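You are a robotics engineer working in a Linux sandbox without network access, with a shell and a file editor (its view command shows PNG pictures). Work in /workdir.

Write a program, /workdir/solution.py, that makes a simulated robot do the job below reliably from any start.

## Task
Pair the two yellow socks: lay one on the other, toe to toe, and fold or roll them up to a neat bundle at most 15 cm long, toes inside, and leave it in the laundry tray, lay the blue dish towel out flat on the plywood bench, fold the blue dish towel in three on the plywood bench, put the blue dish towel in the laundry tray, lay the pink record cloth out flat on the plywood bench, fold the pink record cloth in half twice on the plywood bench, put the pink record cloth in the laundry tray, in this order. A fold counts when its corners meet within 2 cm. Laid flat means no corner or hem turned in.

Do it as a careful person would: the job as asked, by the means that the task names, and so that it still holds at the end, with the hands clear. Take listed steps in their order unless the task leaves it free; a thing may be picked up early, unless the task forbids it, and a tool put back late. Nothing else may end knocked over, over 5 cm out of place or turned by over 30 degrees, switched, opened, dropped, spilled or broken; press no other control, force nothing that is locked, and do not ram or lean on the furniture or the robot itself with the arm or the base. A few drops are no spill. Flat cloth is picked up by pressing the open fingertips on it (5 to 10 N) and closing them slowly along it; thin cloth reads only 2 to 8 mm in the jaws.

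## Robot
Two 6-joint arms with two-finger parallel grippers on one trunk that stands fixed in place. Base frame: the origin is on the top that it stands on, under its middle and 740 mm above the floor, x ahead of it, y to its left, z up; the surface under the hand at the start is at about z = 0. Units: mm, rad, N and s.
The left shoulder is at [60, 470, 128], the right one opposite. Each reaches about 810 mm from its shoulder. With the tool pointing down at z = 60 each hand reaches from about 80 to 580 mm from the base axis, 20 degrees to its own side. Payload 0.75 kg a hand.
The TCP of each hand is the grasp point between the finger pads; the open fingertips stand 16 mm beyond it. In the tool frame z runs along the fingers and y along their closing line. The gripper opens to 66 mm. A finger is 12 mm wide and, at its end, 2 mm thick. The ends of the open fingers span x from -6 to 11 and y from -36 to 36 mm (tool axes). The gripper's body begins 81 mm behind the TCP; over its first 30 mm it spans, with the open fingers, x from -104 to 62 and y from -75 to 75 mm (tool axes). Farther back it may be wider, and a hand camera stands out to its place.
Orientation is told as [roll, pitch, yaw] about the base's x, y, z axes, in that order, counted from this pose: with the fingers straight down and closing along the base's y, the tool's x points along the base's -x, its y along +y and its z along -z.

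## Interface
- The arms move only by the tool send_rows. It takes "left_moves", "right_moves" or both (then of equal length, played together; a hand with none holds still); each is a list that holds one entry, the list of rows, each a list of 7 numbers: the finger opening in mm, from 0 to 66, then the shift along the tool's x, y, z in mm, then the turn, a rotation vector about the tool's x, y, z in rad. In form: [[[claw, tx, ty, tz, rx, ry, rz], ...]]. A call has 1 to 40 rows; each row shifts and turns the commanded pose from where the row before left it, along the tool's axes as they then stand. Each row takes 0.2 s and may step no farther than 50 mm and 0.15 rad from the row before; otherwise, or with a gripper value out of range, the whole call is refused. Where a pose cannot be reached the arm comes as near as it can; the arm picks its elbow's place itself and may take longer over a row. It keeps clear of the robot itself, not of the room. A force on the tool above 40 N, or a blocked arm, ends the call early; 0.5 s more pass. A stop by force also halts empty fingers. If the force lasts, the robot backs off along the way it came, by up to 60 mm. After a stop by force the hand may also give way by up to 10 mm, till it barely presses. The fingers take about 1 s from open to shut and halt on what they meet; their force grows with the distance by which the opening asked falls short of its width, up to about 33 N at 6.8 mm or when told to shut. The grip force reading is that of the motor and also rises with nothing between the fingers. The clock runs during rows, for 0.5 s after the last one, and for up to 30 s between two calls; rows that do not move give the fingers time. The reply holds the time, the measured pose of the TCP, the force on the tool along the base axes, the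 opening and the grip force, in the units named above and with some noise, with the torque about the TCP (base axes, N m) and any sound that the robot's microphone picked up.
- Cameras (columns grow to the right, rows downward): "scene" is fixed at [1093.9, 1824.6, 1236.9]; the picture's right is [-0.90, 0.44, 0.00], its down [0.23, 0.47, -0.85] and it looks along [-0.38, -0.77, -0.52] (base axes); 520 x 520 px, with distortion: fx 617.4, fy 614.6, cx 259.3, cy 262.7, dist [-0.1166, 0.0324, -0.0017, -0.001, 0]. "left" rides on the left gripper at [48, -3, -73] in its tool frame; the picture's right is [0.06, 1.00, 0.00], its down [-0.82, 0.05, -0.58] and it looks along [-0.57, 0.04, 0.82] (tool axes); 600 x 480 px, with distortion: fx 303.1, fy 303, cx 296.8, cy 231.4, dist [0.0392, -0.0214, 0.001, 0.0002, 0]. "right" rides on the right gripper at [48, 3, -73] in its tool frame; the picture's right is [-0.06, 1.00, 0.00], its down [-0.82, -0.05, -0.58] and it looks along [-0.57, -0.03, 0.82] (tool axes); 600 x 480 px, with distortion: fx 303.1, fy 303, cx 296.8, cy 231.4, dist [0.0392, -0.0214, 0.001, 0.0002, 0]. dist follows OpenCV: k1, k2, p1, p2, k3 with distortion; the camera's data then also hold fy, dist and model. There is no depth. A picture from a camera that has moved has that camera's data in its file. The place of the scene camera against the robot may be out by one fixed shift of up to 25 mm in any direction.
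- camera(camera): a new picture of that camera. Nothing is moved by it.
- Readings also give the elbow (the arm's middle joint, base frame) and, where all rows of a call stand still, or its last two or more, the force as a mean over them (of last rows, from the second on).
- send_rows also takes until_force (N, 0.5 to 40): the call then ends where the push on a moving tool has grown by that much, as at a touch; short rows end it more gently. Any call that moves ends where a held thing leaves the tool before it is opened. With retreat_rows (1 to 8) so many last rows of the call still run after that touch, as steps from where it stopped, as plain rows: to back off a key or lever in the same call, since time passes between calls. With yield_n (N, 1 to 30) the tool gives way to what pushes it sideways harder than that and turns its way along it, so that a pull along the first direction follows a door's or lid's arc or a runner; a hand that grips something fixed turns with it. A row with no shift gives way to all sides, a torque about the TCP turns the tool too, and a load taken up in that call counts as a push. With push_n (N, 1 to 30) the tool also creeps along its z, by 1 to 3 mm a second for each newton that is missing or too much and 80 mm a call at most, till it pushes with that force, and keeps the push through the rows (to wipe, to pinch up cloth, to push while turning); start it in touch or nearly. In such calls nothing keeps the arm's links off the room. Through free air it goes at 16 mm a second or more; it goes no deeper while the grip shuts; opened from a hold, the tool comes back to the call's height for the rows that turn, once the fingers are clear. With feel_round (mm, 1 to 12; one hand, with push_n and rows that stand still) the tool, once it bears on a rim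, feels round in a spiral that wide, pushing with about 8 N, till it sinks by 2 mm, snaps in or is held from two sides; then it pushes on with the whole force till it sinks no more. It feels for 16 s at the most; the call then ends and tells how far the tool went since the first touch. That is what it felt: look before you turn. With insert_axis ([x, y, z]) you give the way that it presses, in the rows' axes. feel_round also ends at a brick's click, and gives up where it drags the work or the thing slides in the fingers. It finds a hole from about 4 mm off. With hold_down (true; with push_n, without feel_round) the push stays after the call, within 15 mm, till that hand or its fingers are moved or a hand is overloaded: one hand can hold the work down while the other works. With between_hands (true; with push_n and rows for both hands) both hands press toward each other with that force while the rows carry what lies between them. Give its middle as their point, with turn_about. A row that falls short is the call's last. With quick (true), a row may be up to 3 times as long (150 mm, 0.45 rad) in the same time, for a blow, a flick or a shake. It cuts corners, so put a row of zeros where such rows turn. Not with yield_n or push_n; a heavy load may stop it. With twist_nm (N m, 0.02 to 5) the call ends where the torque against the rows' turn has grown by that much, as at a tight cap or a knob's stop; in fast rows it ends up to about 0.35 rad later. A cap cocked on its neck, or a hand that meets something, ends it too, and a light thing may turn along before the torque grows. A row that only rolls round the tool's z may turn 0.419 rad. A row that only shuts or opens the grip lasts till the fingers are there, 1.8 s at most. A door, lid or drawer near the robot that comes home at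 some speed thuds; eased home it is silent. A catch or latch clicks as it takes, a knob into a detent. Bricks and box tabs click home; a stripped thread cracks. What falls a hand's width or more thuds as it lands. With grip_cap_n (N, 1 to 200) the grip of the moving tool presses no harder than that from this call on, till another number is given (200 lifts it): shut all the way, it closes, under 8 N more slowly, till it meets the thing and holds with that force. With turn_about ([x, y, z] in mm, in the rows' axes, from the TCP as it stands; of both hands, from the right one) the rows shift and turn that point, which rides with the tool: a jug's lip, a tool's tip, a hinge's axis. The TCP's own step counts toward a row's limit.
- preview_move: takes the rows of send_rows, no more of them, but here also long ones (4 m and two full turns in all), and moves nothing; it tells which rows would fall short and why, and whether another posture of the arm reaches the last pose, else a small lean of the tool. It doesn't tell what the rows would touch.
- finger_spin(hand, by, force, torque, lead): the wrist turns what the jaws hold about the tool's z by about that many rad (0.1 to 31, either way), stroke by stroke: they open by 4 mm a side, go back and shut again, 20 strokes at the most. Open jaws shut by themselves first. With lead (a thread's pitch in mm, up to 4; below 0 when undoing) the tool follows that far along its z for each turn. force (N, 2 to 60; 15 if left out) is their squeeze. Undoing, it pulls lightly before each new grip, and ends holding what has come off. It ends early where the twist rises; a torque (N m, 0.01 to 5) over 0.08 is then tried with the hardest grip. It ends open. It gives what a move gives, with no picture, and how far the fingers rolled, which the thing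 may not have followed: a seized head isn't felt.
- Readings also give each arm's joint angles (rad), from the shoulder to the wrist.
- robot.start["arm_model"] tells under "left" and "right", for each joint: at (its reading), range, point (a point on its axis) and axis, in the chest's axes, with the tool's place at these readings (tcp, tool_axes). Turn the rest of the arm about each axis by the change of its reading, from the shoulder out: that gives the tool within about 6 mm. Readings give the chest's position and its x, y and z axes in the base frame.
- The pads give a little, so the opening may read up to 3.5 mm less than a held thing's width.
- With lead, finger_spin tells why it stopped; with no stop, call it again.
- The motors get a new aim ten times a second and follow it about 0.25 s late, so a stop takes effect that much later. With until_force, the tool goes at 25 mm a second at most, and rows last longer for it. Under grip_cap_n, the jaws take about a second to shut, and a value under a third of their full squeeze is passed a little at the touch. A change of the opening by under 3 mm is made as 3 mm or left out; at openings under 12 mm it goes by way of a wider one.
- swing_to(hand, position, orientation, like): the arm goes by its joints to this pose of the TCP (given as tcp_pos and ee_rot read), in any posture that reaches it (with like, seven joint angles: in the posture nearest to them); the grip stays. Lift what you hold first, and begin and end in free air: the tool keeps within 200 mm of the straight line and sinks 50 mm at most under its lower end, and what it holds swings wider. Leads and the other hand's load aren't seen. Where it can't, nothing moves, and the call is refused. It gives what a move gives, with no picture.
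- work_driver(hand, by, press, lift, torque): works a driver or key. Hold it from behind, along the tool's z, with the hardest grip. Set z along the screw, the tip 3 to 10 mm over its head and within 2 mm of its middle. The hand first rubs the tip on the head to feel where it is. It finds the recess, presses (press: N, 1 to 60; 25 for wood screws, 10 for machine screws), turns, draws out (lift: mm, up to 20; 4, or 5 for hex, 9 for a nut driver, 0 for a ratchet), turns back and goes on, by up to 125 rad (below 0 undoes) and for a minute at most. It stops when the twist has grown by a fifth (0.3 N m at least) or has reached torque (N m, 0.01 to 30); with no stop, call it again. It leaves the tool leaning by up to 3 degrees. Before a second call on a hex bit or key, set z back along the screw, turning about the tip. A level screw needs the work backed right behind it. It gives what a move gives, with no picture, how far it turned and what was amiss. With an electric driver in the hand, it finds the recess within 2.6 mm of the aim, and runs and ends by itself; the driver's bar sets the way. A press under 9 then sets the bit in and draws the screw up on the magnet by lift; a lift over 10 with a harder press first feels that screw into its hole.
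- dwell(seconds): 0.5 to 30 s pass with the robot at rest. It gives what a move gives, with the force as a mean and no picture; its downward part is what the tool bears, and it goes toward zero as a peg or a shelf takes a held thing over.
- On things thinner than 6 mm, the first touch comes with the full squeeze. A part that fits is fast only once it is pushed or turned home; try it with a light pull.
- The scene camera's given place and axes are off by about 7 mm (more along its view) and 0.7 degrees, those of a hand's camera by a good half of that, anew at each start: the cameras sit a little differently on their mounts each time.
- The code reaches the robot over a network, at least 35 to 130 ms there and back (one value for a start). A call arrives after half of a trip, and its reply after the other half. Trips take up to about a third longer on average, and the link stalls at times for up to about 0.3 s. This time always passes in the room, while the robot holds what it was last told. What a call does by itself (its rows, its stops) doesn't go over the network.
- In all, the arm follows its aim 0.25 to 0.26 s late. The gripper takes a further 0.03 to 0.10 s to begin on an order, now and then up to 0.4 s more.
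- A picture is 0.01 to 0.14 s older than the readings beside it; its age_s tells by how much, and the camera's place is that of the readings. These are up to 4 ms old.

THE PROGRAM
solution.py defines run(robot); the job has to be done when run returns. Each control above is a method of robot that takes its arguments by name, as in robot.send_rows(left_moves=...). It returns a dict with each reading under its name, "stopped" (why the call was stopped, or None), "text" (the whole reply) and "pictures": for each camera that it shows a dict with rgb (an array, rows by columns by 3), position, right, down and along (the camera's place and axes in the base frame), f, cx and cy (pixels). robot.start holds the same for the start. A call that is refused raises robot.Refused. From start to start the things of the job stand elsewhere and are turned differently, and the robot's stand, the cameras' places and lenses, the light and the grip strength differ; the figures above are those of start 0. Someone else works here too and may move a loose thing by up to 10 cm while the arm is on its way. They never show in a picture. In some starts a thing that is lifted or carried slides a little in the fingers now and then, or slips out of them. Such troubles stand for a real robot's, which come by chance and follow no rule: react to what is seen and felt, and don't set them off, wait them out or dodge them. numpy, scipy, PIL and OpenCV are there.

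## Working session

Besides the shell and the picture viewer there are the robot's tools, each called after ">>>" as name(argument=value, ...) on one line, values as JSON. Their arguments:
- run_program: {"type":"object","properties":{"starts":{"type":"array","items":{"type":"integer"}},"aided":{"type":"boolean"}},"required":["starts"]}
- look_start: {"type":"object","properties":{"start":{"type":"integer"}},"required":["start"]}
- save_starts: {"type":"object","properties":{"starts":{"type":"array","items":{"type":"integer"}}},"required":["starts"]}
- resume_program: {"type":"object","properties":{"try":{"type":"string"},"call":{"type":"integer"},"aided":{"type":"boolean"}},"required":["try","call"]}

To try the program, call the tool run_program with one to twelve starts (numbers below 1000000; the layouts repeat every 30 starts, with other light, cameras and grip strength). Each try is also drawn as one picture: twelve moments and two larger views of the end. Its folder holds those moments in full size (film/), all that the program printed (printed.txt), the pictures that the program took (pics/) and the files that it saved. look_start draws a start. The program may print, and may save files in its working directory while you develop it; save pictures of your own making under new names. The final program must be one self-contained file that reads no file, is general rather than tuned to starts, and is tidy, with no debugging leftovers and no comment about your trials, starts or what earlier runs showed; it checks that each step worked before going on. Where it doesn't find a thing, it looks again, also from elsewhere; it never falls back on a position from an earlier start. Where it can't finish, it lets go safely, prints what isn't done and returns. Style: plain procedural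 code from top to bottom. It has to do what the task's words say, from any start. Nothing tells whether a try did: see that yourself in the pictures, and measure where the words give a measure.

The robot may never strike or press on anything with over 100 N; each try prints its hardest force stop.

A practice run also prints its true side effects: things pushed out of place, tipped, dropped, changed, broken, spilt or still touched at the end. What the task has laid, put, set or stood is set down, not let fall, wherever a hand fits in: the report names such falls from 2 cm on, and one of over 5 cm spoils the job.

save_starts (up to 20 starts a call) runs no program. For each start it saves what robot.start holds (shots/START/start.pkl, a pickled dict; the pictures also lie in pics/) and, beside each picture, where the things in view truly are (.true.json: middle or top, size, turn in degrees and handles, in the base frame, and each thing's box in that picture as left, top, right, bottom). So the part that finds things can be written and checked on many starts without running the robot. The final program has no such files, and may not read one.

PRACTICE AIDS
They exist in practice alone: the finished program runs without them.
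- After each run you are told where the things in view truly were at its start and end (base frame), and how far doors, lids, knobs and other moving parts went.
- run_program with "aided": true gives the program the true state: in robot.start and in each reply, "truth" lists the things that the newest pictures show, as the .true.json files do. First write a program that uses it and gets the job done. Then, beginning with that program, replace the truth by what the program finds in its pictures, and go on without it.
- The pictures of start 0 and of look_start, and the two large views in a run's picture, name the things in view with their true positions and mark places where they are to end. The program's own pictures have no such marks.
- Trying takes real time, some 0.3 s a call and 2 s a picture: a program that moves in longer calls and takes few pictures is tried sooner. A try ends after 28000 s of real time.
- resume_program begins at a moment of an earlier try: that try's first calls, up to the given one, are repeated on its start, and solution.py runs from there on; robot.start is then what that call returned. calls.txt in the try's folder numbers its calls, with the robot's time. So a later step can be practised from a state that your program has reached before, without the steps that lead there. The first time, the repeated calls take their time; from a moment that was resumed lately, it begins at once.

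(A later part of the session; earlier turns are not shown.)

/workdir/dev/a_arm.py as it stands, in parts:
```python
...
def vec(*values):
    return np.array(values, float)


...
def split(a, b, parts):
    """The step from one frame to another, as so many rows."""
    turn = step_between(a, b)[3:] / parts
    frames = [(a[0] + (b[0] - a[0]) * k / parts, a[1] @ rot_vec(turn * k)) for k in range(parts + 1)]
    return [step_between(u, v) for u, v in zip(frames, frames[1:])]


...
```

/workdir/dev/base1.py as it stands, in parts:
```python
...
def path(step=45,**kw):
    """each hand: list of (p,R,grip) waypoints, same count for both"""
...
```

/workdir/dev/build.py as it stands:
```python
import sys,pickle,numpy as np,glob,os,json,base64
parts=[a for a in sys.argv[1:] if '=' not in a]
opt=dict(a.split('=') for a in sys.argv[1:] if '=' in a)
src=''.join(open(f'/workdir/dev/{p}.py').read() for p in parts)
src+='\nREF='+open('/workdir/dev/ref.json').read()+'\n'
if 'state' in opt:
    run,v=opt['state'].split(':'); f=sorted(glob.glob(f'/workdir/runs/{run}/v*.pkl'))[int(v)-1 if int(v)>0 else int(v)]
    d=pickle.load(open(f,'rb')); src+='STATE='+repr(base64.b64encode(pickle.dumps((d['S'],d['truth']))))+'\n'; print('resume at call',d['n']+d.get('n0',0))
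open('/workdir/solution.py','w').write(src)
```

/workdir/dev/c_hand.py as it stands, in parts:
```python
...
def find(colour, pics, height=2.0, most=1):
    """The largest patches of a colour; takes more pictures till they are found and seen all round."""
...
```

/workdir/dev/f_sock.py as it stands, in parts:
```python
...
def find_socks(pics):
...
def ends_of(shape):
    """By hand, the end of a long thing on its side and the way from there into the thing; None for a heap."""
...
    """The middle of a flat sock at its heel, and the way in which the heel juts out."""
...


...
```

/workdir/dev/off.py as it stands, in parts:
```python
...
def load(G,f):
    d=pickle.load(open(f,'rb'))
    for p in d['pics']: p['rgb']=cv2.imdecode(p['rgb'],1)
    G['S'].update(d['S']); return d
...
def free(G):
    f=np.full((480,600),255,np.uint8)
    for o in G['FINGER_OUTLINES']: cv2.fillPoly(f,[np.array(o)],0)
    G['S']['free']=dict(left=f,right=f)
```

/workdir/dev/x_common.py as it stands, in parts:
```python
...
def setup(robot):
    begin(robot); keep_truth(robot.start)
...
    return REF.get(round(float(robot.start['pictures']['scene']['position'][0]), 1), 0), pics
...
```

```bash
    """Lowers whatever the hands still hold where they are, and lets go."""
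    low = {h: raised(S['aim'][h], min(S['aim'][h][2], 45)) for h in hands if holds(h)}
    if low:
        move({**low, 'speed': 150})
    let_go(hands, 50)


def set_down(legs, places, opening):
    """Carries cloth along the legs and the last bit down to its places, making up for the sag of the arms, and lets go."""
    if carry(*legs):
        sag = {h: np.r_[(where(h) - S['aim'][h])[:3], 0, 0, 0] for h in places}
        if carry({**{h: raised(p, p[2] + S['floor'][h]) - sag[h] for h, p in places.items()}, 'speed': 100}):
            log('RES down', {h: (where(h) - p)[:3].round(0) for h, p in places.items()})  #DEV
            let_go(places, opening)
            return True
    put_down(places)
    return False


def hoist(goals):
    """The legs that take held cloth to the poses, rising first; two hands keep their distance while they turn."""
    legs = []
    for share, rise in ((0.1, 0.45), (0.35, 0.85), (0.68, 1), (1, 1)):
        leg = {h: S['aim'][h] + vec(share, share, rise, share, share, share) * (p - S['aim'][h]) for h, p in goals.items()}
        if len(leg) == 2:
            before, span, after = ((poses['left'] - poses['right'])[:2] for poses in (S['aim'], leg, goals))
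            short = (1 - share) * norm(before) + share * norm(after) - norm(span)
            leg = {h: shifted(p, SIDE[h] * short / 2 * unit(span)) for h, p in leg.items()}
        legs.append({**leg, 'speed': 330})
    return legs


def spread(places, run, hang, opening=26):
    """Lets held cloth hang, then lays it out by sinking along `run` to the places, and lets go."""
    def stage(share, z):
        return {h: raised(shifted(p, (share - 1) * run), p[2] + z) for h, p in places.items()}
    legs = [{'rows': 2}, stage(0.24, 0.93 * hang), stage(0.57, 0.6 * hang),
            stage(1 - 35 / norm(run), min(48, 0.4 * hang)), stage(1 - 10 / norm(run), 18)]
    return set_down(hoist(stage(0, hang + 35)) + legs, places, opening)


def flip(places, opening=26):
    """Folds the held edge over to the places, along a path on which the cloth hangs without pulling."""
    starts = S['aim']
    half = np.mean([norm((places[h] - starts[h])[:2]) for h in places]) / 2
    legs = [{**{h: raised(starts[h] + share * (p - starts[h]), p[2] + 18 + rise * half) for h, p in places.items()}, 'speed': 170}
            for share, rise in ((0.12, 0.25), (0.36, 0.64), (0.5, 0.7), (0.66, 0.58), (0.95, 0.05))]
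    return set_down(legs, places, opening)


# ---------------------------------------------------------------- taking hold of a heap or a pile

def tip_grip(shape, tip):
    body = GRID[shape['mask']]
    inward = unit(body[np.linalg.norm(body - tip, axis=1) < 55].mean(0) - tip)
    return tip + (DEPTH + 3) * inward, inward


def middle_grips(shape):
    """Grips round about the middle of a patch."""
    room = ndimage.distance_transform_edt(shape['mask'])
    middle = GRID[np.unravel_index((room - np.linalg.norm(GRID - shape['centre'], axis=-1) / 20).argmax(), room.shape)]
    return [(middle + 25 * heading(a), heading(a)) for a in np.arange(8) * np.pi / 4]


def best_tip(shape, hands, shun=()):
    """The hand and the grip for the tip that juts out most, and lies far from the places to shun."""
    far = np.linalg.norm(shape['line'] - shape['centre'], axis=1)
    corners, options = corners_of(shape), [(-8, grip) for grip in middle_grips(shape)]
    for i in np.nonzero(far == ndimage.maximum_filter1d(far, 31, mode='wrap'))[0]:
        grip = tip_grip(shape, shape['line'][i])
        flaw = min([c['flaw'] for c in corners if norm(c['at'] - shape['line'][i]) < 15] + [8])
        options.append((far[i] / 30 - flaw / 4 + min([norm(grip[0] - p) for p in shun], default=0) / 60, off_rim(grip) or grip))
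    options = [(effort(hand, grip) + 4 * rank - gain, hand, grip) for gain, grip in options for rank, hand in enumerate(hands)]
    cost, hand, grip = min(options, key=lambda option: option[0])
    if cost == np.inf:
        raise GiveUp('the %s thing lies out of reach' % shape['colour'])
    return hand, grip


def trail(shape, hand, grip, goal, run, hang):
    """Lifts a thing by one grip and draws it out over the bench, the held tip first."""
    way = unit(run)
    turn = wrap(angle_of(-way) - angle_of(grip[1]))
    log('RES trail', hand, grip, goal)  #DEV
    if not (take(shape, {hand: grip}, {hand: turn}, 58, top=30) and spread({hand: moved_to(hand, goal, 8, turn)}, run, hang, 30)):
        return False
    behind = goal - 15 * way, -way
    stroke({hand if effort(hand, behind) < 1 else handier(behind): behind}, 10)
    return True


def end_grip(shape, way, depth):
    """A grip in the middle of the end from which `way` leads into a folded thing, and the length behind it."""
    inward, body = axis_of(shape, way), GRID[shape['mask']]
    along = body @ inward
    middle = body[along < along.min() + 2 * depth].mean(0)
    along = along[np.abs(cross(body - middle, inward)) < 12]
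    return (middle + (along.min() + depth - middle @ inward) * inward, inward), np.ptp(along) - depth


def put_in_tray(shape, out, side, top=10):
    """Takes a folded thing by its left end and lays it at a place in the tray; returns it as it then lies."""
    find_tray(tray_pictures())
    way, thick = S['tray']['side'], top > 20
    for attempt in range(4):
        grip, behind = end_grip(shape, vec(0, -1) if TUNE['carry'] != 'side' or not thick else vec(1, 0), 48 if thick else DEPTH + 3)
        turn = wrap(angle_of(-way) - angle_of(grip[1]))
        if take(shape, {'left': grip}, {'left': turn}, OPEN if thick else 56, top, 0.1 * thick):
            break
        shape = find(shape['colour'], look_at(shape['centre']), shape['height'])[0]
    else:
        return shape
    rim, goal = in_tray(out, -TRAY_SIZE[1] / 2), in_tray(out, side + (behind - DEPTH) / 2)
    place = moved_to('left', goal, TRAY_FLOOR + max(10, top / 2), turn)
    if behind > 160:
        # A long pile is drawn over the rim, since its layers would part if it hung.
        path = (rim - 50 * way, 62), (rim + 30 * way, 62), (goal - 15 * way, 32)
        set_down([{'left': pose(xy, z, place[3]), 'speed': 150} for xy, z in path], {'left': place}, 30)
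    elif carry(*hoist({'left': pose(rim + 20 * way, behind + 85, place[3])})):
        spread({'left': place}, goal - rim - 20 * way, behind, 44 if thick else 30)
    else:
        put_down(['left'])
    pics = tray_pictures()
    find_tray(pics)
    return find(shape['colour'], pics, shape['height'] + TRAY_FLOOR)[0]


def lies_in_tray(shape):
    return beyond_rim(shape['line'], S['tray']).max() < 6
P
cat > dev/e_cloth.py <<'P'


# ---------------------------------------------------------------- laying a cloth out flat

# A fold is the way it goes, the share of the length at which the corners land, its hands, and the size it leaves.
TOWEL = dict(name='blue dish towel', colour='blue', width=277.0, length=402.0, lane=10.0, place=(-80, 0),
             folds=[(vec(1, 0), 0.66, HANDS, (268, 280)), (vec(-1, 0), 0.98, HANDS, (137, 282))])
RECORD_CLOTH = dict(name='pink record cloth', colour='pink', width=259.0, length=259.0, lane=60.0, place=(85, -68),
                    folds=[(vec(-1, 0), 0.99, HANDS, (130, 264)), (vec(0, -1), 0.99, ['left'], (130, 134))])
TRAILS = {'right': (vec(190, 140), vec(0.6, -0.8)), 'left': (vec(450, 200), vec(-0.55, -0.83))}
PARKING = vec(290, -420)


def share_of(cloth, shape):
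    return shape['area'] / (cloth['width'] * cloth['length'])


def hem_grip(shape, end, along, inward):
    """A grip on a hem as near to its end as the cloth lies under the finger."""
    for inset in INSET + np.arange(0, 31, 5):
        at = end + inset * along + DEPTH * inward
        if shape['mask'][cell_of(at - 10 * along)]:
            return at, inward
    return tip_grip(shape, end)


def hem_grips(shape, box):
    """Grips at both corners of the hem at which a box begins."""
    return [hem_grip(shape, box[0, j], unit(box[0, 1 - j] - box[0, j]), unit(box[1, j] - box[0, j])) for j in (0, 1)]


def straight_run(shape, corner, step):
    """The far end of the straight piece of outline that starts at a corner."""
    line = shape['line']
    path = line[(corner['index'] + step * np.arange(3, min(220, len(line) // 2))) % len(line)] - corner['at']
    end = 10
    while end + 1 < len(path) and np.abs(cross(path[:end], unit(path[end + 1]))).max() < 6:
        end += 1
    return corner['at'] + path[end - 2]


def holds_on(cloth, shape):
    """The ways to hold a cloth in two places: the cost, the grips, how far it will hang, and whether by a whole hem."""
    width, length = cloth['width'], cloth['length']
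    corners, options = corners_of(shape), []
    if share_of(cloth, shape) > 0.85:
        for way in (vec(1, 0), vec(0, 1), vec(0, -1), vec(-1, 0)):
            box = box_of(shape, way)
            lengths, widths = sides_of(box)
            sideways = widths.mean() > width + 50
            options.append((0.5 - 0.5 * way[0] + 5 * sideways, hem_grips(shape, box), (width if sideways else length) - DEPTH, True))
        return options
    for corner in corners:
        if abs(corner['angle'] - np.pi / 2) > 0.5:
            continue
        for step, hem in zip((1, -1), corner['hems']):
            run_end = straight_run(shape, corner, step)
            ends = [(run_end, 2.5)] + [(c['at'], 0.3 * min(c['flaw'], 5)) for c in corners if unit(c['at'] - corner['at']) @ hem > 0.975]
            for end, cost in ends:
                span, along = norm(end - corner['at']), unit(end - corner['at'])
                held, hanging = (width, length) if span < width + 25 else (length, width)
                gapped = norm(run_end - corner['at']) < 0.75 * span
                if not (0.8 * held if gapped else 175) < span < held + 25:
                    continue
                cost += 0.5 * corner['flaw'] + abs(held - span) / 40 + gapped + (held > width)
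                inward = step * across(along)
                grips = hem_grip(shape, corner['at'], along, inward), hem_grip(shape, end, -along, inward)
                options.append((cost, grips, np.hypot(hanging, held - span) - DEPTH, span > held - 35))
    tip = shape['line'][np.linalg.norm(shape['line'] - shape['centre'], axis=1).argmax()]
    spans = np.linalg.norm(shape['line'] - tip, axis=1)
    if length > width and spans.max() > 0.75 * np.hypot(width, length):
        grips = tip_grip(shape, tip), tip_grip(shape, shape['line'][spans.argmax()])
        options.append((6.0, grips, width * length / spans.max() - 10, False))
    return options


def best_hold(cloth, shape, shun):
    """The most promising two-handed hold, or None."""
    best, least = None, 8.0
    for cost, pair, hang, whole in sorted(holds_on(cloth, shape), key=lambda option: option[0]):
        cost += 0.7 * sum(norm(at - p) < 70 for at, inward in pair for p in shun)
        for left, right in (pair, pair[::-1]):
            turn = wrap(np.pi / 2 - angle_of(left[0] - right[0]))
            if cost < least and abs(turn) < 1.85 and norm(left[0] - right[0]) > 145:
                total = cost + 0.4 * abs(turn) + effort('left', left) + effort('right', right)
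                if total < least:
                    best, least = ({'left': left, 'right': right}, turn, hang, whole), total
    log('RES hold', round(least, 1), best)  #DEV
    return best


def lay(cloth, shape, grips, turn, hang, whole):
    """Lifts a cloth with both hands and lays it out away from the robot; returns the places where it was let go."""
    if not take(shape, grips, dict.fromkeys(grips, turn)):
        return []
    gap = norm((S['aim']['left'] - S['aim']['right'])[:2]) + 3
    run = min(hang + (35 if whole else 110), 390)
    # A cloth that is held by its long side goes to the right, where both hands will reach its short hem.
    y = min(cloth['lane'] if gap < cloth['width'] + 25 else -70, tray_edge() - 60 - gap / 2)
    places = {}
    for hand in HANDS:
        yaw = np.clip(S['aim'][hand][3] + turn + SIDE[hand], -2.1, 2.1) - SIDE[hand]
        places[hand] = pose((155 + run, y + SIDE[hand] * gap / 2), 7, yaw, (0, -SIDE[hand] * lean_for(gap)))
    if not spread(places, vec(run, 0), hang):
        return []
    stroke({h: (p[:2] - vec(15, 5 * SIDE[h]), vec(-1, 0)) for h, p in places.items()})
    return [p[:2] for p in places.values()]


def flaws_of(cloth, shape, slack):
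    """Where a cloth that lies nearly flat falls short of its full outline: grips to stroke from, the worst first."""
    box = box_of(shape, vec(1, 0))
    sizes = np.array(sides_of(box))
    full = vec(cloth['length'], cloth['width'])[::1 if sizes[0].mean() > sizes[1].mean() else -1]
    axes = unit((box[1] - box[0]).sum(0)), unit((box[:, 1] - box[:, 0]).sum(0))
    flaws = []
    for u, v in np.ndindex(5, 5):
        inward = vec((u == 0) - (u == 4), (v == 0) - (v == 4))
        if inward.any():
            along, beside = vec(4 - u, u) / 4, vec(4 - v, v) / 4
            at = beside @ (along @ box.swapaxes(0, 1))
            dent = 0 if shape['mask'][cell_of(at)] else np.linalg.norm(shape['line'] - at, axis=1).min()
            short = (np.abs(inward) * (full - [beside @ sizes[0], along @ sizes[1]])).max()
            way = unit(inward @ axes)
            flaws.append((max(dent + 1, short), at + max(48, 2 * dent + 14) * way, way))
    worst = []
    for size, at, way in sorted(flaws, key=lambda flaw: -flaw[0]):
        if size > 11 + slack and all(norm(at - grip[0]) > 100 for grip in worst):
            worst.append((at, way))
    log('RES flat?', sizes.round(0).tolist(), round(max(f[0] for f in flaws), 1), [g[0].round(0).tolist() for g in worst])  #DEV
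    return worst


def flatten(cloth, shape):
    """Lifts, lays and strokes a cloth again and again, till it lies flat with its length away from the robot."""
    shun, widest, in_vain, slack, stroked = [], 0.0, 0, 0.0, False
    for attempt in range(32):
        share = share_of(cloth, shape)
        note(f"flatten {attempt} share {share:.2f}", cloth['colour'])  #DEV
        if share > 0.85:
            box, flaws = box_of(shape, vec(1, 0)), flaws_of(cloth, shape, slack)
            handy = (sides_of(box)[0].mean() > cloth['length'] - 50 and unit(box[1, 0] - box[0, 0])[0] > 0.92
                     and abs(shape['centre'][1] - cloth['lane']) < 70 and 125 < box[..., 0].min() and box[..., 0].max() < 630)
            if handy and not flaws:
                return shape
            if flaws and not stroked:
                for grip in flaws[:5]:
                    stroke({handier(grip): grip})
                shape, stroked = find(cloth['colour'], overview(shape['centre'][1]))[0], True
                slack += 1.5
                continue
            shun = []
        in_vain, widest = (0 if share > min(widest + 0.04, 0.85) else in_vain + 1), max(widest, share)
        hold = best_hold(cloth, shape, shun) if in_vain < 3 and share > 0.38 else None
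        if hold:
            shun = lay(cloth, shape, *hold)
        else:
            hand, grip = best_tip(shape, ('right', 'left'), shun)
            start, way = TRAILS[hand]
            hang = np.hypot(cloth['width'], cloth['length']) - DEPTH - 20
            run = way * min(hang + 110, 540 if hand == 'right' else 420)
            shun, widest = [start + run if trail(shape, hand, grip, start + run, run, hang) else grip[0]], 0.0
        shape, stroked = find(cloth['colour'], overview(cloth['lane'] - 30 if hold else -110))[0], False
    raise GiveUp('the %s does not lie flat' % cloth['name'])


# ---------------------------------------------------------------- folding a cloth and putting it away

def fold(shape, way, share, hands):
    """Folds one end of a cloth along `way`, so that its corners land at that share of its length; returns it anew."""
    for attempt in range(4):
        box = box_of(shape, way)
        order = np.argsort(-box[0, :, 1]) if len(hands) == 2 else [0, 1]
        spans = (box[1] - box[0])[order]
        corners = [hem_grips(shape, box)[j] for j in order]
        if len(hands) == 2:
            grips, shifts = dict(zip(hands, corners)), dict(zip(hands, spans))
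        else:
            grips, shifts = {hands[0]: (np.mean([at for at, inward in corners], 0), unit(spans.sum(0)))}, {hands[0]: spans.mean(0)}
        log('RES fold', box.reshape(4, 2).round(0).tolist())  #DEV
        if take(shape, grips, dict.fromkeys(grips, 0.0)):
            places = {h: raised(shifted(S['aim'][h], share * shifts[h] - 2 * DEPTH * grips[h][1]), 10) for h in hands}
            if flip(places):
                if len(hands) == 2:
                    stroke({h: (p[:2] - 15 * grips[h][1] - vec(0, 5 * SIDE[h]), -grips[h][1]) for h, p in places.items()})
                else:
                    if TUNE['look']: judge('unstroked', find(shape['colour'], overview(shape['centre'][1]), 5.0)[0])  #DEV
                    for j in (0, 1):
                        inward = unit(unit(box[0, j] - box[1, j]) + 0.8 * unit(box[1, 1 - j] - box[1, j]))
                        stroke({hands[0]: (box[1, j] + TUNE['corner'] * inward, inward)}, 10)
            return find(shape['colour'], overview(shape['centre'][1]), 5.0)[0]
        shape = find(shape['colour'], overview(shape['centre'][1]), shape['height'])[0]
    return shape


def has_size(shape, size):
    """Whether a folded cloth has the size and the square outline that it has when its corners meet."""
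    miss = size_of(shape) - np.sort(size)
    judge(f"size {size_of(shape)} fill {shape['area'] / size_of(shape).prod():.2f}", shape)  #DEV
    return TUNE['lax'] or -24 < miss.min() and miss.max() < 26 and shape['area'] > 0.82 * size_of(shape).prod()


def fold_away(cloth, pics):
    """Lays a cloth out flat, folds it and puts it in the tray; begins anew where a step comes out badly."""
    shape = find(cloth['colour'], pics, 8.0)[0]
    for attempt in range(4):
        shape = flatten(cloth, shape)
        for way, share, hands, size in cloth['folds']:
            shape = fold(shape, way, share, hands)
            if not has_size(shape, size):
                break
        else:
            shape = put_in_tray(shape, *cloth['place'])
            if has_size(shape, size) and lies_in_tray(shape):
                return
    raise GiveUp('the %s does not stay folded' % cloth['name'])


def park(cloth, pics):
    """Moves a heap to the far right, out of the way of the other things."""
    for attempt in range(4):
        shape = find(cloth['colour'], pics, 12.0)[0]
        if shape['line'][:, 1].max() < -270:
            break
        grip = min(middle_grips(shape), key=lambda g: effort('right', g) + abs(g[1][0]))
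        if take(shape, {'right': grip}, {'right': 0.0}, 60, top=50):
            place = moved_to('right', PARKING, 30)
            set_down(hoist({'right': raised(place, 230)}) + [{'right': raised(place, 50)}], {'right': place}, 60)
        pics = look_at(PARKING) + look_at(shape['centre'])
P
cat > dev/f_sock.py <<'P'


# ---------------------------------------------------------------- the socks

SOCK_DEPTH, PAIR_DEPTH, SOCK_HEIGHT = 40.0, 46.0, 5.0
NEAR_LANE, FAR_LANE = 175.0, 390.0


def find_socks(pics):
    """The socks, told apart even where they just touch; one patch only where they overlap."""
    found = find('yellow', pics, SOCK_HEIGHT, 2)
    if sum(s['area'] for s in found) < 30000 and len(found) == 1:
        found = find('yellow', survey(), SOCK_HEIGHT, 2)
    whole = found[0]
    room = ndimage.distance_transform_edt(whole['mask']) * CELL
    for waist in range(6, 34, 3) if len(found) == 1 and whole['area'] > 33000 else ():
        labels, count = ndimage.label(room > waist)
        cores = 1 + np.argsort(-np.bincount(labels.ravel())[1:])[:2]
        if count > 1 and (labels == cores[1]).sum() > 30:
            first, second = (ndimage.distance_transform_edt(labels != k) for k in cores)
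            return [{**whole, **shape_of(whole['mask'] & part, whole['known'])} for part in (first <= second, first > second)]
    return found


def ends_of(shape):
    """By hand, the end of a long thing on its side and the way from there into the thing; None for a heap."""
    line, body = shape['line'], GRID[shape['mask']]
    tips = [shape['centre']]
    for turn in range(3):
        tips.append(line[np.linalg.norm(line - tips[-1], axis=1).argmax()])
    if norm(tips[-1] - tips[-2]) < 260:
        return None
    ends = []
    for tip in sorted(tips[-2:], key=lambda p: -p[1]):
        near = body[np.linalg.norm(body - tip, axis=1) < 140]
        inward = unit(near.mean(0) - tip)
        for turn in range(3):
            along = near @ inward - (near @ inward).min()
            first, second = (near[np.abs(along - depth) < 18].mean(0) for depth in (36, 80))
            inward = unit(second - first)
        ends.append((first - (first @ inward - (near @ inward).min()) * inward, inward))
    return dict(zip(HANDS, ends))


def deep_in(end, depth):
    return end[0] + depth * end[1], end[1]


def bend_of(shape):
    """The middle of a flat sock at its heel, and the way in which the heel juts out."""
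    ends = ends_of(shape)
    normal = across(unit(ends['left'][0] - ends['right'][0]))
    off = (shape['line'] - ends['left'][0]) @ normal
    heel = np.abs(off).argmax()
    bulge = normal * np.sign(off[heel])
    return shape['line'][off * np.sign(off[heel]) > abs(off[heel]) - 6].mean(0) - 40 * bulge, bulge


def is_flat(sock, slack=0.0):
    """Whether a sock lies stretched out across the bench, with no twist in it."""
    ends = ends_of(sock)
    if not ends or ends['left'][0][1] - ends['right'][0][1] < 265 or not 23500 - 500 * slack < sock['area'] < 34000:
        return False
    room = ndimage.distance_transform_edt(sock['mask']) * CELL
    labels = ndimage.label(room > 25 - slack)[0]
    cores = [set(labels[np.linalg.norm(GRID - deep_in(end, 55)[0], axis=-1) < 25]) - {0} for end in ends.values()]
    return bool(cores[0] & cores[1])


def ribbing(pic, end):
    """How clearly a picture shows lengthwise ribs, about 8 mm apart, near the end of a sock."""
    steps = np.arange(-32, 32) * 0.8
    along, over = np.meshgrid(*[np.fft.fftfreq(64, 0.8)] * 2, indexing='ij')
    ribs = (np.abs(np.hypot(along, over) - 0.125) < 0.03) & (np.abs(along) < 0.7 * np.abs(over))
    peaks = []
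    for depth in (18, 32):
        flat = end[0] + (depth + steps[:, None, None]) * end[1] + steps[None, :, None] * across(end[1])
        u, v = project(pic, np.dstack([flat, np.full((64, 64), SOCK_HEIGHT)]))
        rgb = cv2.remap(pic['rgb'].astype(np.float32), u, v, cv2.INTER_LINEAR) + 2
        grey = np.log(rgb[..., :2].sum(-1))
        inside = ndimage.binary_erosion(likeness(cv2.GaussianBlur(rgb, (0, 0), 2), pic['hand'], 'yellow') > 0, iterations=3)
        fine = np.clip(grey - cv2.GaussianBlur(grey, (0, 0), 3), -0.05, 0.05) * inside
        peaks.append(np.abs(np.fft.fft2(fine * np.outer(np.hanning(64), np.hanning(64))))[ribs].max())
    return max(peaks)


def toe_hand(sock):
    """The hand on whose side the toe lies: the other end shows the ribs of the cuff."""
    ends = ends_of(sock)
    views = stances({h: deep_in(end, 25) for h, end in ends.items()}, dict.fromkeys(HANDS, 0.0))
    ribs = {pic['hand']: ribbing(pic, ends[pic['hand']]) for pic in look({h: backed(p, 150) for h, p in views.items()})}
    t = min(D['truth']['yellow sock'], key=lambda t: norm(xy(t['centre']) - sock['centre']))  #DEV
    log('RES ribs', {h: round(float(v), 1) for h, v in ribs.items()}, 'true toe', min(HANDS, key=lambda h: norm(ends[h][0] - xy(t['own_corners'][0]))))  #DEV
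    return min(ribs, key=ribs.get)


def move_sock(sock, goals, bulge, z):
    """Lifts a sock by both ends and lays them on the goals, turning it over if its heel should jut the other way."""
    ends = ends_of(sock)
    over = np.pi * np.sign(bulge[0]) * (bend_of(sock)[1] @ bulge < 0)
    turns = {h: wrap(angle_of(goals[h][1]) - angle_of(ends[h][1])) - SIDE[h] * over for h in HANDS}
    grips = {h: off_rim(deep_in(ends[h], SOCK_DEPTH), 58) for h in HANDS}
    if None in grips.values():
        return trail_sock(sock, FAR_LANE, 'left')
    if not take(sock, grips, turns, 58, top=15):
        return False
    depths = {h: norm(grips[h][0] - ends[h][0]) for h in HANDS}
    places = {h: moved_to(h, deep_in(goals[h], depths[h])[0], z, turns[h]) for h in HANDS}

    def stage(off, height):
        return {h: raised(shifted(p, off * bulge), z + height) for h, p in places.items()}
    legs = [{**stage(off, height), 'speed': 150} for off, height in ((85, 100), (50, 55), (8, 16))]
    if not set_down(hoist(stage(100, 140)) + [{'rows': 2}] + legs, places, 34):
        return False
    stroke({h: deep_in(goals[h], depths[h] + 15) for h in HANDS}, z)
    return True


def trail_sock(sock, lane, cuff, shun=()):
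    """Draws a sock out along a lane toward a hand's side, by its cuff if that can be told."""
    options = [(best_tip(sock, HANDS, shun)[1])]
    if ends_of(sock) and not shun:
        options.insert(0, off_rim(deep_in(ends_of(sock)[other(toe_hand(sock))], SOCK_DEPTH)))
    grip = next(g for g in options if g and min(effort(h, g) for h in HANDS) < np.inf)
    hand = 'left' if effort('left', grip) < 2 else handier(grip)
    y = SIDE[cuff] * (min(215, tray_edge() - 40) if hand == cuff else 145)
    trail(sock, hand, grip, vec(lane, y), vec(0, 385 * SIDE[cuff]), 315)
    return False


def stack_socks(pics):
    """Lays one sock flat in the middle of the bench and the other on it, toe to toe; returns the pair and its toe side."""
    toe, shun, slack = None, [], 0.0
    for attempt in range(20):
        socks = sorted(find_socks(pics), key=lambda s: (is_flat(s, slack) and s['centre'][0] > NEAR_LANE + 60, s['centre'][0]))
        base, second = socks[-1], socks[0]
        note(f"socks {[(int(s['area']), is_flat(s, slack), s['centre'].round(0).tolist()) for s in socks]} toe {toe}", 'sock')  #DEV
        if len(socks) == 1 or not is_flat(base, slack):
            lane = FAR_LANE if len(socks) == 2 else NEAR_LANE
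            trail_sock(base, lane, 'left', shun if len(socks) == 1 else ())
            toe, shun, slack = None, [vec(lane, 215)], slack + 0.5
        else:
            toe = toe or toe_hand(base)
            ends, (bend, bulge) = ends_of(base), bend_of(base)
            middle = (ends['left'][0] + ends['right'][0]) / 2
            turn = wrap(np.pi / 2 - angle_of(ends['left'][0] - ends['right'][0]))
            goal = vec(FAR_LANE - 45 * np.sign(bulge[0]), min(40 * SIDE[toe], tray_edge() - 225))
            if norm(goal - middle) > 45 or abs(turn) > 0.3:
                goals = {h: (goal + turned(at - middle, turn), turned(inward, turn)) for h, (at, inward) in ends.items()}
                toe = toe if move_sock(base, goals, turned(bulge, turn), 8) else None
            elif not is_flat(second, slack) or toe_hand(second) != toe:
                trail_sock(second, NEAR_LANE, other(toe))
                slack += 0.7
            elif move_sock(second, ends, bulge, 12):
                pair = find('yellow', overview(), 8.0)[0]
                note(f"paired {pair['area']} {base['area']} {ends} {ends_of(pair)}", 'sock')  #DEV
                if lies_on(pair, base):
                    return pair, toe
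                toe = None
        pics = overview(60)
    raise GiveUp('the socks do not lie on each other')


def lies_on(pair, base):
    """Whether two socks together cover little more than the lower one did."""
    beyond = ndimage.distance_transform_edt(~base['mask'])[pair['mask']] * CELL
    return ends_of(pair) is not None and (beyond > 22).sum() * CELL ** 2 < 600


def fold_socks(pair, toe):
    """Folds the feet onto the legs and the cuffs over the feet; returns the bundle, or what came of it."""
    for attempt in range(4):
        ends = ends_of(pair)
        if not ends:
            break
        grip, cuff = deep_in(ends[toe], PAIR_DEPTH), ends[other(toe)][0]
        leg = unit(cuff - bend_of(pair)[0])
        turn = wrap(angle_of(leg) - angle_of(grip[1]))
        if take(pair, {toe: grip}, {toe: turn}, 64, 15, 0.07):
            flip({toe: moved_to(toe, cuff - (PAIR_DEPTH + TUNE['short']) * leg, 20, turn)}, 40)
        pair = find('yellow', overview(), 14.0)[0]
        note(f"foot folded {size_of(pair)}", 'sock')  #DEV
    for attempt in range(4):
        width, length = size_of(pair)
        if not (width < 125 and 175 < length < 255):
            break
        grip, behind = end_grip(pair, -leg, PAIR_DEPTH)
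        hand = other(toe)
        if take(pair, {hand: grip}, {hand: 0.0}, 64, 25, 0.07):
            goal = grip[0] + (behind - PAIR_DEPTH + TUNE['over']) * grip[1]
            if flip({hand: moved_to(hand, goal, 28)}, 40):
                if TUNE['look']: note(f"unstroked {size_of(find('yellow', overview(), 25.0)[0])}", 'sock')  #DEV
                stroke({hand: (goal - 18 * grip[1], -grip[1])}, 30)
        pair = find('yellow', overview(), 22.0)[0]
        note(f"bundle {size_of(pair)}", 'sock')  #DEV
    return pair


def is_bundle(shape):
    width, length = size_of(shape)
    return TUNE['lax'] or length < 152 and width < 125


def pair_socks(pics):
    """Makes a bundle of the socks and puts it in the tray; begins anew where a step comes out badly."""
    for attempt in range(4):
        bundle = fold_socks(*stack_socks(pics))
        if is_bundle(bundle):
            bundle = put_in_tray(bundle, 85, 80, top=45)
            note(f"in tray {size_of(bundle)} {beyond_rim(bundle['line'], S['tray']).max():.0f}", 'sock')  #DEV
            if is_bundle(bundle) and lies_in_tray(bundle):
                return
        pics = survey()
    raise GiveUp('the socks do not stay in a bundle')
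P
cat > dev/g_run.py <<'P'


# ---------------------------------------------------------------- the job

def run(robot):
    to_do = ['the socks, paired, in the tray', 'the dish towel, folded, in the tray', 'the record cloth, folded, in the tray']
    begin(robot)
    try:
        pics = survey()
        calibrate(pics)
        learn_bench(pics)
        find_tray(pics)
        heap = find(TOWEL['colour'], pics, 12.0)[0]['centre']
        park(RECORD_CLOTH, pics)
        pair_socks(overview(60))
        to_do.pop(0)
        for cloth, place in ((TOWEL, heap), (RECORD_CLOTH, PARKING)):
            fold_away(cloth, look_at(place))
            to_do.pop(0)
    except (GiveUp, robot.Refused) as reason:
        print('Stopped: %s. Not done: %s.' % (reason, '; '.join(to_do)))
        put_down(HANDS)
    move({h: raised(S['aim'][h], 260) for h in HANDS}, {h: rest(h) for h in HANDS})
P
cat > dev/x_common.py <<'P'

import traceback
TUNE = dict(peek=0, look=0, lax=0, carry='end', corner=52, short=40, over=10)
def run(robot):
    try: main(robot)
    except Exception: log(traceback.format_exc()); log('RES crashed', traceback.format_exc().split('\n')[-2]); print('crashed, see log')
def setup(robot):
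    begin(robot); keep_truth(robot.start)
    pics = survey(); calibrate(pics); learn_bench(pics); keep('survey', pics); find_tray(pics)
    return REF.get(round(float(robot.start['pictures']['scene']['position'][0]), 1), 0), pics
def corners(name): return np.array(truth(name)['own_corners'])
def xy(t): return vec(*t[:2])
def state(h): return f"{S['last'][h+'_opening']}/{S['last'][h+'_gripper_force']}"
def note(tag, name):
    log('RES', tag, 'view', len(D['pics']), 't', S['last']['time_s'], *[f"{np.array(t['own_corners']).astype(int).tolist()} open {t['lies_open']} top {t['top_z']}" for n, v in D['truth'].items() if name in n for t in v])
def judge(tag, shape):
    box = box_of(shape, vec(1, 0)); c = box.reshape(4, 2)
    off = [(xy(p) - min(c, key=lambda q: norm(q - xy(p)))).round(0).astype(int).tolist() for p in corners(shape['colour'])]
    note(f"{tag} sides {np.array(sides_of(box)).round(0).tolist()} off {off}", shape['colour'])
def dump(h, p, goal, z=50):
    T = stance(h, p, bearing(h, p)); travel({h: raised(T, 110)}); pinch({h: T}, {h: vec(0, 0)}, 60, 40)
    carry({h: pose(p, 260, S['aim'][h][3]), 'speed': 400}, {h: pose(goal, 300, 0), 'speed': 400}, {h: pose(goal, z, 0), 'speed': 300}); let_go([h], 60)
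def clear_socks():
    for t in list(D['truth']['yellow sock']):
        p = (xy(t['neck']) + xy(t['own_corners'][1])) / 2 if t['lies_open'] > 0.9 else xy(t['centre']); dump('left', p, in_tray(85, 90))
def restore(robot, n0):
    import base64
    old, D['truth'] = pickle.loads(base64.b64decode(STATE)); D['n0'] = n0
    S.clear(); S.update(old); S.update(robot=robot, last=robot.start)
    f = np.full((480, 600), 255, np.uint8)
    for o in FINGER_OUTLINES: cv2.fillPoly(f, [np.array(o)], 0)
    S['free'] = dict(left=f, right=f)
def peek(tag, hands=HANDS):
    for h in hands:
        D['k'] = D.get('k', 0) + 1
        im = np.ascontiguousarray(snap(h)['rgb'][60:330, 130:460, ::-1])
        cv2.putText(im, f"{tag} {h[0]} {state(h)} z{where(h)[2]:.0f}", (3, 14), 0, 0.5, (0, 0, 255), 1); cv2.imwrite(f"p{D['k']:03d}.png", im)
P
cat > dev/x6.py <<'P'
def main(robot):
    s, pics = setup(robot); D['cap'] = 330
    TUNE.update(look=1, lax=1); log('RES', s, TUNE)
    if s % 3 == 2 or s in (13, 28):
        TUNE['carry'] = 'side' if s in (8, 13) else 'end'
        park(RECORD_CLOTH, pics); return pair_socks(overview(60))
    if s % 3 == 0: park(RECORD_CLOTH, pics)
    clear_socks()
    fold_away(RECORD_CLOTH if s % 3 else TOWEL, look_at(xy(truth('pink' if s % 3 else 'blue')['centre'])))
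P
python3 dev/build.py a_arm b_cam d_see c_hand e_cloth f_sock z_dev x_common x6; python3 -c "
import json; r=json.load(open('dev/ref.json')) if 0 else eval(open('dev/ref.json').read()); print(len(r), sorted(r.values()))"
sed -i "s/^G\['learn_wood'\]=lw/G['learn_bench']=lambda p:(lw(p),G['S'].update(bench=np.ones((410,650),bool)))/" dev/dry.py
for a in "0 blue" "1 pink" "2 sock" "3 heap"; do timeout 200 python3 dev/dry.py $a; grep -c . /tmp/dry/log.txt; grep "RES" /tmp/dry/log.txt | cut -c1-130 | head -14; tail -4 /tmp/dry/log.txt | cut -c1-200; done
```

```text
30 [0, 1, 2, 3, 4, 5, 6, 7, 8, 9, 10, 11, 12, 13, 14, 15, 16, 17, 18, 19, 20, 21, 22, 23, 24, 25, 26, 27, 28, 29]
crashed, see log
406
RES tray (array([454., 432.]), np.float64(0.0)) 0.54 [488.0, 440.0, 18.0] 85.0
RES 0 {'peek': 0, 'look': 1, 'lax': 1, 'carry': 'end', 'corner': 52, 'short': 40, 'over': 10}
RES pinch 60 {'right': 'err=[-2. -2.] z=-4 F=10 -> 2/20 off=[0. 0.] lean=[0. 0.]'}
RES down {'right': array([ 0.,  0., -4.])}
RES pinch 60 {'right': 'err=[-2. -2.] z=-10 F=10 -> 2/20 off=[0. 0.] lean=[0. 0.]'}
RES down {'right': array([  0.,   0., -10.])}
RES pinch 60 {'right': 'err=[-2. -2.] z=-16 F=10 -> 2/20 off=[0. 0.] lean=[0. 0.]'}
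RES down {'right': array([  0.,   0., -10.])}
RES pinch 60 {'right': 'err=[-2. -2.] z=-16 F=10 -> 2/20 off=[0. 0.] lean=[0. 0.]'}
RES down {'right': array([  0.,   0., -10.])}
RES pinch 60 {'left': 'err=[-2.  2.] z=-4 F=10 -> 2/20 off=[0. 0.] lean=[ 0.26 -0.29]'}
RES pinch 60 {'left': 'err=[-1.  3.] z=-10 F=10 -> 2/20 off=[ 0. -0.] lean=[ 0. -0.]'}
RES flatten 0 share 0.97 view 0 t 97.6 [[550, -447, 1], [510, -336, 1], [518, -180, 1], [544, -315, 45]] open 0.21 top 71.0
RES flat? [[394.0, 394.0], [268.0, 268.0]] 9.0 []
                                        ^^^^^^^^^^^^^^^^^^^^^^^^^^^^^
SystemError: time cap

RES crashed SystemError: time cap
crashed, see log
373
RES tray (array([454., 432.]), np.float64(0.0)) 0.53 [484.0, 447.0, 18.0] 89.0
RES 1 {'peek': 0, 'look': 1, 'lax': 1, 'carry': 'end', 'corner': 52, 'short': 40, 'over': 10}
RES pinch 60 {'left': 'err=[-1.  3.] z=-4 F=10 -> 2/20 off=[ 0. -0.] lean=[ 0. -0.]'}
RES pinch 60 {'left': 'err=[-1.  3.] z=-10 F=10 -> 2/20 off=[ 0. -0.] lean=[ 0. -0.]'}
RES flatten 0 share 0.93 view 0 t 40.2 [[313, -353, 1], [290, -291, 1], [306, -155, 1], [298, -281, 20]] open 0.26 top 53.0
RES flat? [[243.0, 247.0], [253.0, 250.0]] 16.1 [[227.0, -32.0], [402.0, -32.0], [238.0, 123.0], [388.0, 122.0]]
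RES flatten 1 share 0.94 view 0 t 68.0 [[313, -353, 1], [290, -291, 1], [306, -155, 1], [298, -281, 20]] open 0.26 top 53.0
RES flat? [[251.0, 248.0], [250.0, 250.0]] 10.7 []
RES fold [[438.0, 184.0], [441.0, -67.0], [190.0, 187.0], [190.0, -64.0]]
RES pinch 52 {'left': 'err=[-2.  2.] z=-16 F=10 -> 2/20 off=[0. 0.] lean=[-0.   -0.18]', 'right': 'err=[-2. -2.] z=-16 F=10 -> 2/2
RES down {'left': array([ -0.,   0., -10.]), 'right': array([ -0.,   0., -10.])}
RES size [248. 252.] fill 1.01 sides [[248.0, 248.0], [249.0, 253.0]] off [[-125, -286], [100, -228], [116, -92], [108, -218]] vie
RES fold [[190.0, 186.0], [438.0, 186.0], [190.0, -63.0], [438.0, -67.0]]
RES pinch 52 {'left': 'err=[-2.  2.] z=-16 F=10 -> 2/20 off=[0. 0.] lean=[0. 0.]'}
                                        ^^^^^^^^^^^^^^^^^^^^^^^^^^^^^
SystemError: time cap

RES crashed SystemError: time cap
crashed, see log
415
RES tray (array([454., 432.]), np.float64(0.0)) 0.53 [403.0, 449.0, 18.0] 88.0
RES 2 {'peek': 0, 'look': 1, 'lax': 1, 'carry': 'end', 'corner': 52, 'short': 40, 'over': 10}
RES pinch 60 {'right': 'err=[-2. -2.] z=-4 F=10 -> 2/20 off=[-0.  0.] lean=[ 0. -0.]'}
RES down {'right': array([-0., -0., -4.])}
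RES pinch 60 {'right': 'err=[-2. -2.] z=-10 F=10 -> 2/20 off=[0. 0.] lean=[0. 0.]'}
RES down {'right': array([ -0.,  -0., -10.])}
RES pinch 60 {'right': 'err=[-2. -2.] z=-16 F=10 -> 2/20 off=[0. 0.] lean=[0. 0.]'}
RES down {'right': array([ -0.,  -0., -10.])}
RES pinch 60 {'right': 'err=[-2. -2.] z=-16 F=10 -> 2/20 off=[0. 0.] lean=[0. 0.]'}
RES down {'right': array([ -0.,  -0., -10.])}
RES socks [(20760, False, [175.0, 101.0]), (29748, True, [374.0, -25.0])] toe None view 0 t 70.8 [[477, -115, 6], [652, 10, 2], [6
RES ribs {'left': 0.0, 'right': 0.0} true toe right
RES ribs {'left': 0.0, 'right': 0.0} true toe left
RES trail left (array([170.56, -22.12]), array([0.03, 1.  ])) [175. 215.]
                                        ^^^^^^^^^^^^^^^^^^^^^^^^^^^^^
SystemError: time cap

RES crashed SystemError: time cap
crashed, see log
336
RES tray (array([454., 432.]), np.float64(0.0)) 0.53 [482.0, 432.0, 18.0] 89.0
RES 3 {'peek': 0, 'look': 1, 'lax': 1, 'carry': 'end', 'corner': 52, 'short': 40, 'over': 10}
RES pinch 60 {'right': 'err=[-2. -2.] z=-4 F=10 -> 2/20 off=[-0.  0.] lean=[ 0. -0.]'}
RES down {'right': array([ 0., -0., -4.])}
RES pinch 60 {'right': 'err=[-2. -2.] z=-10 F=10 -> 2/20 off=[0. 0.] lean=[0. 0.]'}
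RES down {'right': array([  0.,  -0., -10.])}
RES pinch 60 {'right': 'err=[-2. -2.] z=-16 F=10 -> 2/20 off=[-0.  0.] lean=[0. 0.]'}
RES down {'right': array([  0.,  -0., -10.])}
RES pinch 60 {'right': 'err=[-2. -2.] z=-16 F=10 -> 2/20 off=[-0.  0.] lean=[0. 0.]'}
RES down {'right': array([  0.,  -0., -10.])}
RES pinch 60 {'left': 'err=[-2.  2.] z=-4 F=10 -> 2/20 off=[0. 0.] lean=[ 0.43 -0.33]'}
RES pinch 60 {'left': 'err=[-1.  3.] z=-10 F=10 -> 2/20 off=[ 0. -0.] lean=[ 0. -0.]'}
RES flatten 0 share 0.18 view 0 t 92.9 [[550, -447, 1], [510, -336, 1], [518, -180, 1], [544, -315, 45]] open 0.21 top 71.0
RES trail right (array([ 556.49, -404.01]), array([0.21, 0.98])) [ 514. -292.]
                                        ^^^^^^^^^^^^^^^^^^^^^^^^^^^^^
SystemError: time cap

RES crashed SystemError: time cap
```

```bash
cd /workdir; cat > dev/t7.py <<'P'
import sys; sys.path.insert(0,'/workdir/dev')
from off import *
np.set_printoptions(precision=1,suppress=True)
G=parts('a_arm','b_cam','d_see','c_hand','e_cloth','f_sock'); free(G); G['keep']=lambda*a:0; G['log']=lambda*a:0
G['look_at']=lambda p:[]; G['survey']=lambda:d['pics']
for a in sys.argv[1:]:
    run,sel=a.split(':'); fs=sorted(glob.glob(f'/workdir/runs/{run}/v*.pkl'))
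    for i in sel.split(','):
        d=load(G,fs[int(i)-1]); G['S'].setdefault('bench',np.ones((410,650),bool))
        socks=G['find_socks'](d['pics']); out=[]
        nxt=load(G,fs[int(i)]) if int(i)<len(fs) else None
        for s in socks:
            e=G['ends_of'](s); k=[k for k in range(-8,12) if G['is_flat'](s,k)]
            out.append((int(s['area']),s['centre'].round(),k[:1],[round(float(G['ribbing'](p,e[p['hand']])),1) for p in nxt['pics'] if p['q'] is not None] if e and nxt else None))
        print(a[:11],i,out)
P
python3 dev/t7.py 013_start2:1,4,8,13,17 013_start5:1,4,9,14,20,24 013_start8:1,9,13 013_start11:1,4,14 013_start9:1 009_start12:1 009_start13:1 013_start1:1 016_start2:7,9
cat > dev/x7.py <<'P'
def main(robot):
    s, pics = setup(robot); TUNE.update(look=1, lax=1)
    base, second = find_socks(pics); e = ends_of(base)
    print(move_sock(second, e, bend_of(base)[1], 12), lies_on(base, base))
    print(move_sock(second, e, -bend_of(base)[1], 12))
    fold_socks(base, 'left')
    G = globals(); G['size_of'] = lambda s: vec(90, 210); fold_socks(base, 'right')
    put_in_tray(second, 85, 80, top=45); put_in_tray(find('pink', pics)[0], 85, -68); trail_sock(base, 175, 'right', [vec(0, 0)])
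P
python3 dev/build.py a_arm b_cam d_see c_hand e_cloth f_sock z_dev x_common x7; python3 dev/dry.py 2 sock; grep "RES" /tmp/dry/log.txt | cut -c1-110 | grep -v "pinch\|down"; tail -4 /tmp/dry/log.txt | cut -c1-200
```

```text
013_start2: 1 [(29172, array([579.,  46.]), [-8], [0.0, 2.5, 4.2, 2.2, 6.5, 3.0, 10.0, 2.5, 8.8, 2.9, 10.1, 3.3, 9.0, 2.8]), (9384, array([222., 199.]), [], None)]
013_start2: 4 [(29172, array([579.,  46.]), [-8], [10.5, 0.0]), (9384, array([222., 199.]), [], None)]
013_start2: 8 [(26792, array([383., -34.]), [-6], [1.7]), (9160, array([222., 196.]), [], None)]
013_start2: 13 [(26780, array([384., -37.]), [-6], [1.6, 2.1]), (26376, array([179., 103.]), [-5], [10.6, 3.9])]
013_start2: 17 [(25804, array([380., -33.]), [-4], [2.4])]
013_start5: 1 [(29532, array([530.,  30.]), [-8], [3.5, 1.8, 3.3, 0.4, 3.1, 13.1, 2.2, 14.5, 1.8, 13.9, 3.2, 14.1, 2.0, 13.6]), (10244, array([118., 179.]), [], None)]
013_start5: 4 [(29532, array([530.,  30.]), [-8], [3.5, 6.7]), (10244, array([118., 179.]), [], None)]
013_start5: 9 [(24388, array([378.,  24.]), [-1], [1.7]), (8968, array([125., 180.]), [], None)]
013_start5: 14 [(24624, array([177., 104.]), [-2], [7.7, 3.9]), (24012, array([379.,  24.]), [-1], [1.8, 3.4])]
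013_start5: 20 [(23852, array([379.,  24.]), [0], [2.0, 2.4]), (22848, array([168., 117.]), [5], [3.2, 13.8])]
013_start5: 24 [(29436, array([384.,  28.]), [-8], [5.7])]
013_start8: 1 [(29652, array([580.,  58.]), [-8], [0.0, 1.6, 4.1, 1.0, 5.8, 2.6, 7.7, 1.1, 6.9, 2.0, 8.8, 3.1, 7.3, 1.8]), (9328, array([230., 157.]), [], None)]
013_start8: 9 [(23988, array([379., -35.]), [0], [2.8]), (9860, array([228., 155.]), [], None)]
013_start8: 13 [(25148, array([198., 106.]), [-3], [8.6, 3.7]), (24236, array([378., -37.]), [-1], [1.3, 1.0])]
013_start11 1 [(29688, array([252.,  70.]), [-8], [3.0, 0.0, 3.0, 0.0, 4.0, 1.8, 3.4, 1.6, 0.0, 9.0, 0.0, 0.0, 3.1, 14.2]), (9980, array([162., 257.]), [], None)]
013_start11 4 [(29688, array([252.,  70.]), [-8], [4.6, 13.2]), (9980, array([162., 257.]), [], None)]
013_start11 14 [(34844, array([229.,  78.]), [], [3.1]), (4480, array([186., 224.]), [], None)]
013_start9: 1 [(30340, array([312.,  40.]), [-8], [0.0, 3.1, 0.0, 3.1, 8.3, 3.3, 12.5, 2.4, 0.0, 3.1, 0.0, 1.8, 1.4, 4.6]), (10816, array([223., 231.]), [], None)]
009_start12 1 [(30712, array([314.,  51.]), [-8], [0.0]), (10084, array([204., 167.]), [], None)]
009_start13 1 [(29984, array([373.,  32.]), [-8], [0.0]), (11064, array([207., 111.]), [], None)]
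013_start1: 1 [(29860, array([315.,  65.]), [-8], [5.4, 0.1, 4.7, 3.1, 15.8, 2.7, 12.5, 2.2, 0.0, 2.8, 0.0, 0.0, 4.0, 2.6]), (9020, array([197., 183.]), [], None)]
016_start2: 7 [(24876, array([384., -40.]), [-2], [8.3, 2.7])]
016_start2: 9 [(27536, array([377., -30.]), [-8], [3.4])]
True True
True
RES tray (array([454., 432.]), np.float64(0.0)) 0.53 [403.0, 449.0, 18.0] 88.0
RES foot folded [150.92 365.32] view 0 t 63.5 [[477, -115, 6], [652, 10, 2], [621, 232, 3], [547, 217, 6]] ope
RES foot folded [150.92 365.32] view 0 t 77.9 [[477, -115, 6], [652, 10, 2], [621, 232, 3], [547, 217, 6]] ope
RES foot folded [150.92 365.32] view 0 t 92.4 [[477, -115, 6], [652, 10, 2], [621, 232, 3], [547, 217, 6]] ope
RES foot folded [150.92 365.32] view 0 t 106.9 [[477, -115, 6], [652, 10, 2], [621, 232, 3], [547, 217, 6]] op
RES foot folded [ 90. 210.] view 0 t 121.2 [[477, -115, 6], [652, 10, 2], [621, 232, 3], [547, 217, 6]] open 1
RES foot folded [ 90. 210.] view 0 t 135.6 [[477, -115, 6], [652, 10, 2], [621, 232, 3], [547, 217, 6]] open 1
RES foot folded [ 90. 210.] view 0 t 150.2 [[477, -115, 6], [652, 10, 2], [621, 232, 3], [547, 217, 6]] open 1
RES foot folded [ 90. 210.] view 0 t 164.8 [[477, -115, 6], [652, 10, 2], [621, 232, 3], [547, 217, 6]] open 1
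RES unstroked [ 90. 210.] view 0 t 180.2 [[477, -115, 6], [652, 10, 2], [621, 232, 3], [547, 217, 6]] open 1.0
RES bundle [ 90. 210.] view 0 t 189.1 [[477, -115, 6], [652, 10, 2], [621, 232, 3], [547, 217, 6]] open 1.0 to
RES unstroked [ 90. 210.] view 0 t 204.3 [[477, -115, 6], [652, 10, 2], [621, 232, 3], [547, 217, 6]] open 1.0
RES bundle [ 90. 210.] view 0 t 213.2 [[477, -115, 6], [652, 10, 2], [621, 232, 3], [547, 217, 6]] open 1.0 to
RES unstroked [ 90. 210.] view 0 t 228.6 [[477, -115, 6], [652, 10, 2], [621, 232, 3], [547, 217, 6]] open 1.0
RES bundle [ 90. 210.] view 0 t 237.5 [[477, -115, 6], [652, 10, 2], [621, 232, 3], [547, 217, 6]] open 1.0 to
RES unstroked [ 90. 210.] view 0 t 252.8 [[477, -115, 6], [652, 10, 2], [621, 232, 3], [547, 217, 6]] open 1.0
RES bundle [ 90. 210.] view 0 t 261.6 [[477, -115, 6], [652, 10, 2], [621, 232, 3], [547, 217, 6]] open 1.0 to
RES tray (array([438., 450.]), np.float64(0.0)) 0.48 [403.0, 449.0, 18.0] 88.0
RES tray (array([462., 450.]), np.float64(0.0)) 0.48 [403.0, 449.0, 18.0] 88.0
RES tray (array([464., 450.]), np.float64(0.0)) 0.48 [403.0, 449.0, 18.0] 88.0
RES tray (array([464., 450.]), np.float64(0.0)) 0.47 [403.0, 449.0, 18.0] 88.0
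RES trail left (array([398.56, 120.59]), array([-0.23, -0.97])) [ 175. -145.]
[266] rows=11 t=330.1 real=15   | l [270. 440. 260.] [-0.3  0.  -0. ] lag[-0. -0. -0.] Fz=10 op=4.0/0 | r [ 175. -130.   70.] [-0.    0.   -0.05] lag[-0.  0. -0.] Fz=10 op=4.0/0
[267] rows=1 t=330.9 real=15   | r [ 175. -130.   22.] [-0.    0.   -0.05] lag[ 0.  0. -0.] Fz=10 op=4.0/0
[268] rows=3 t=332.1 real=15   | r [ 174. -133.  -16.] [-0.    0.   -0.05] lag[ 0.  0. -0.] Fz=10 op=4.0/0
[269] rows=11 t=334.9 real=15   | r [ 174. -164.   70.] [-0.    0.   -0.05] lag[-0.  0. -0.] Fz=10 op=66.0/0
```

```bash
cd /workdir; python3 dev/build.py a_arm b_cam d_see c_hand e_cloth f_sock z_dev x_common x6
```

```text
(no output)
```

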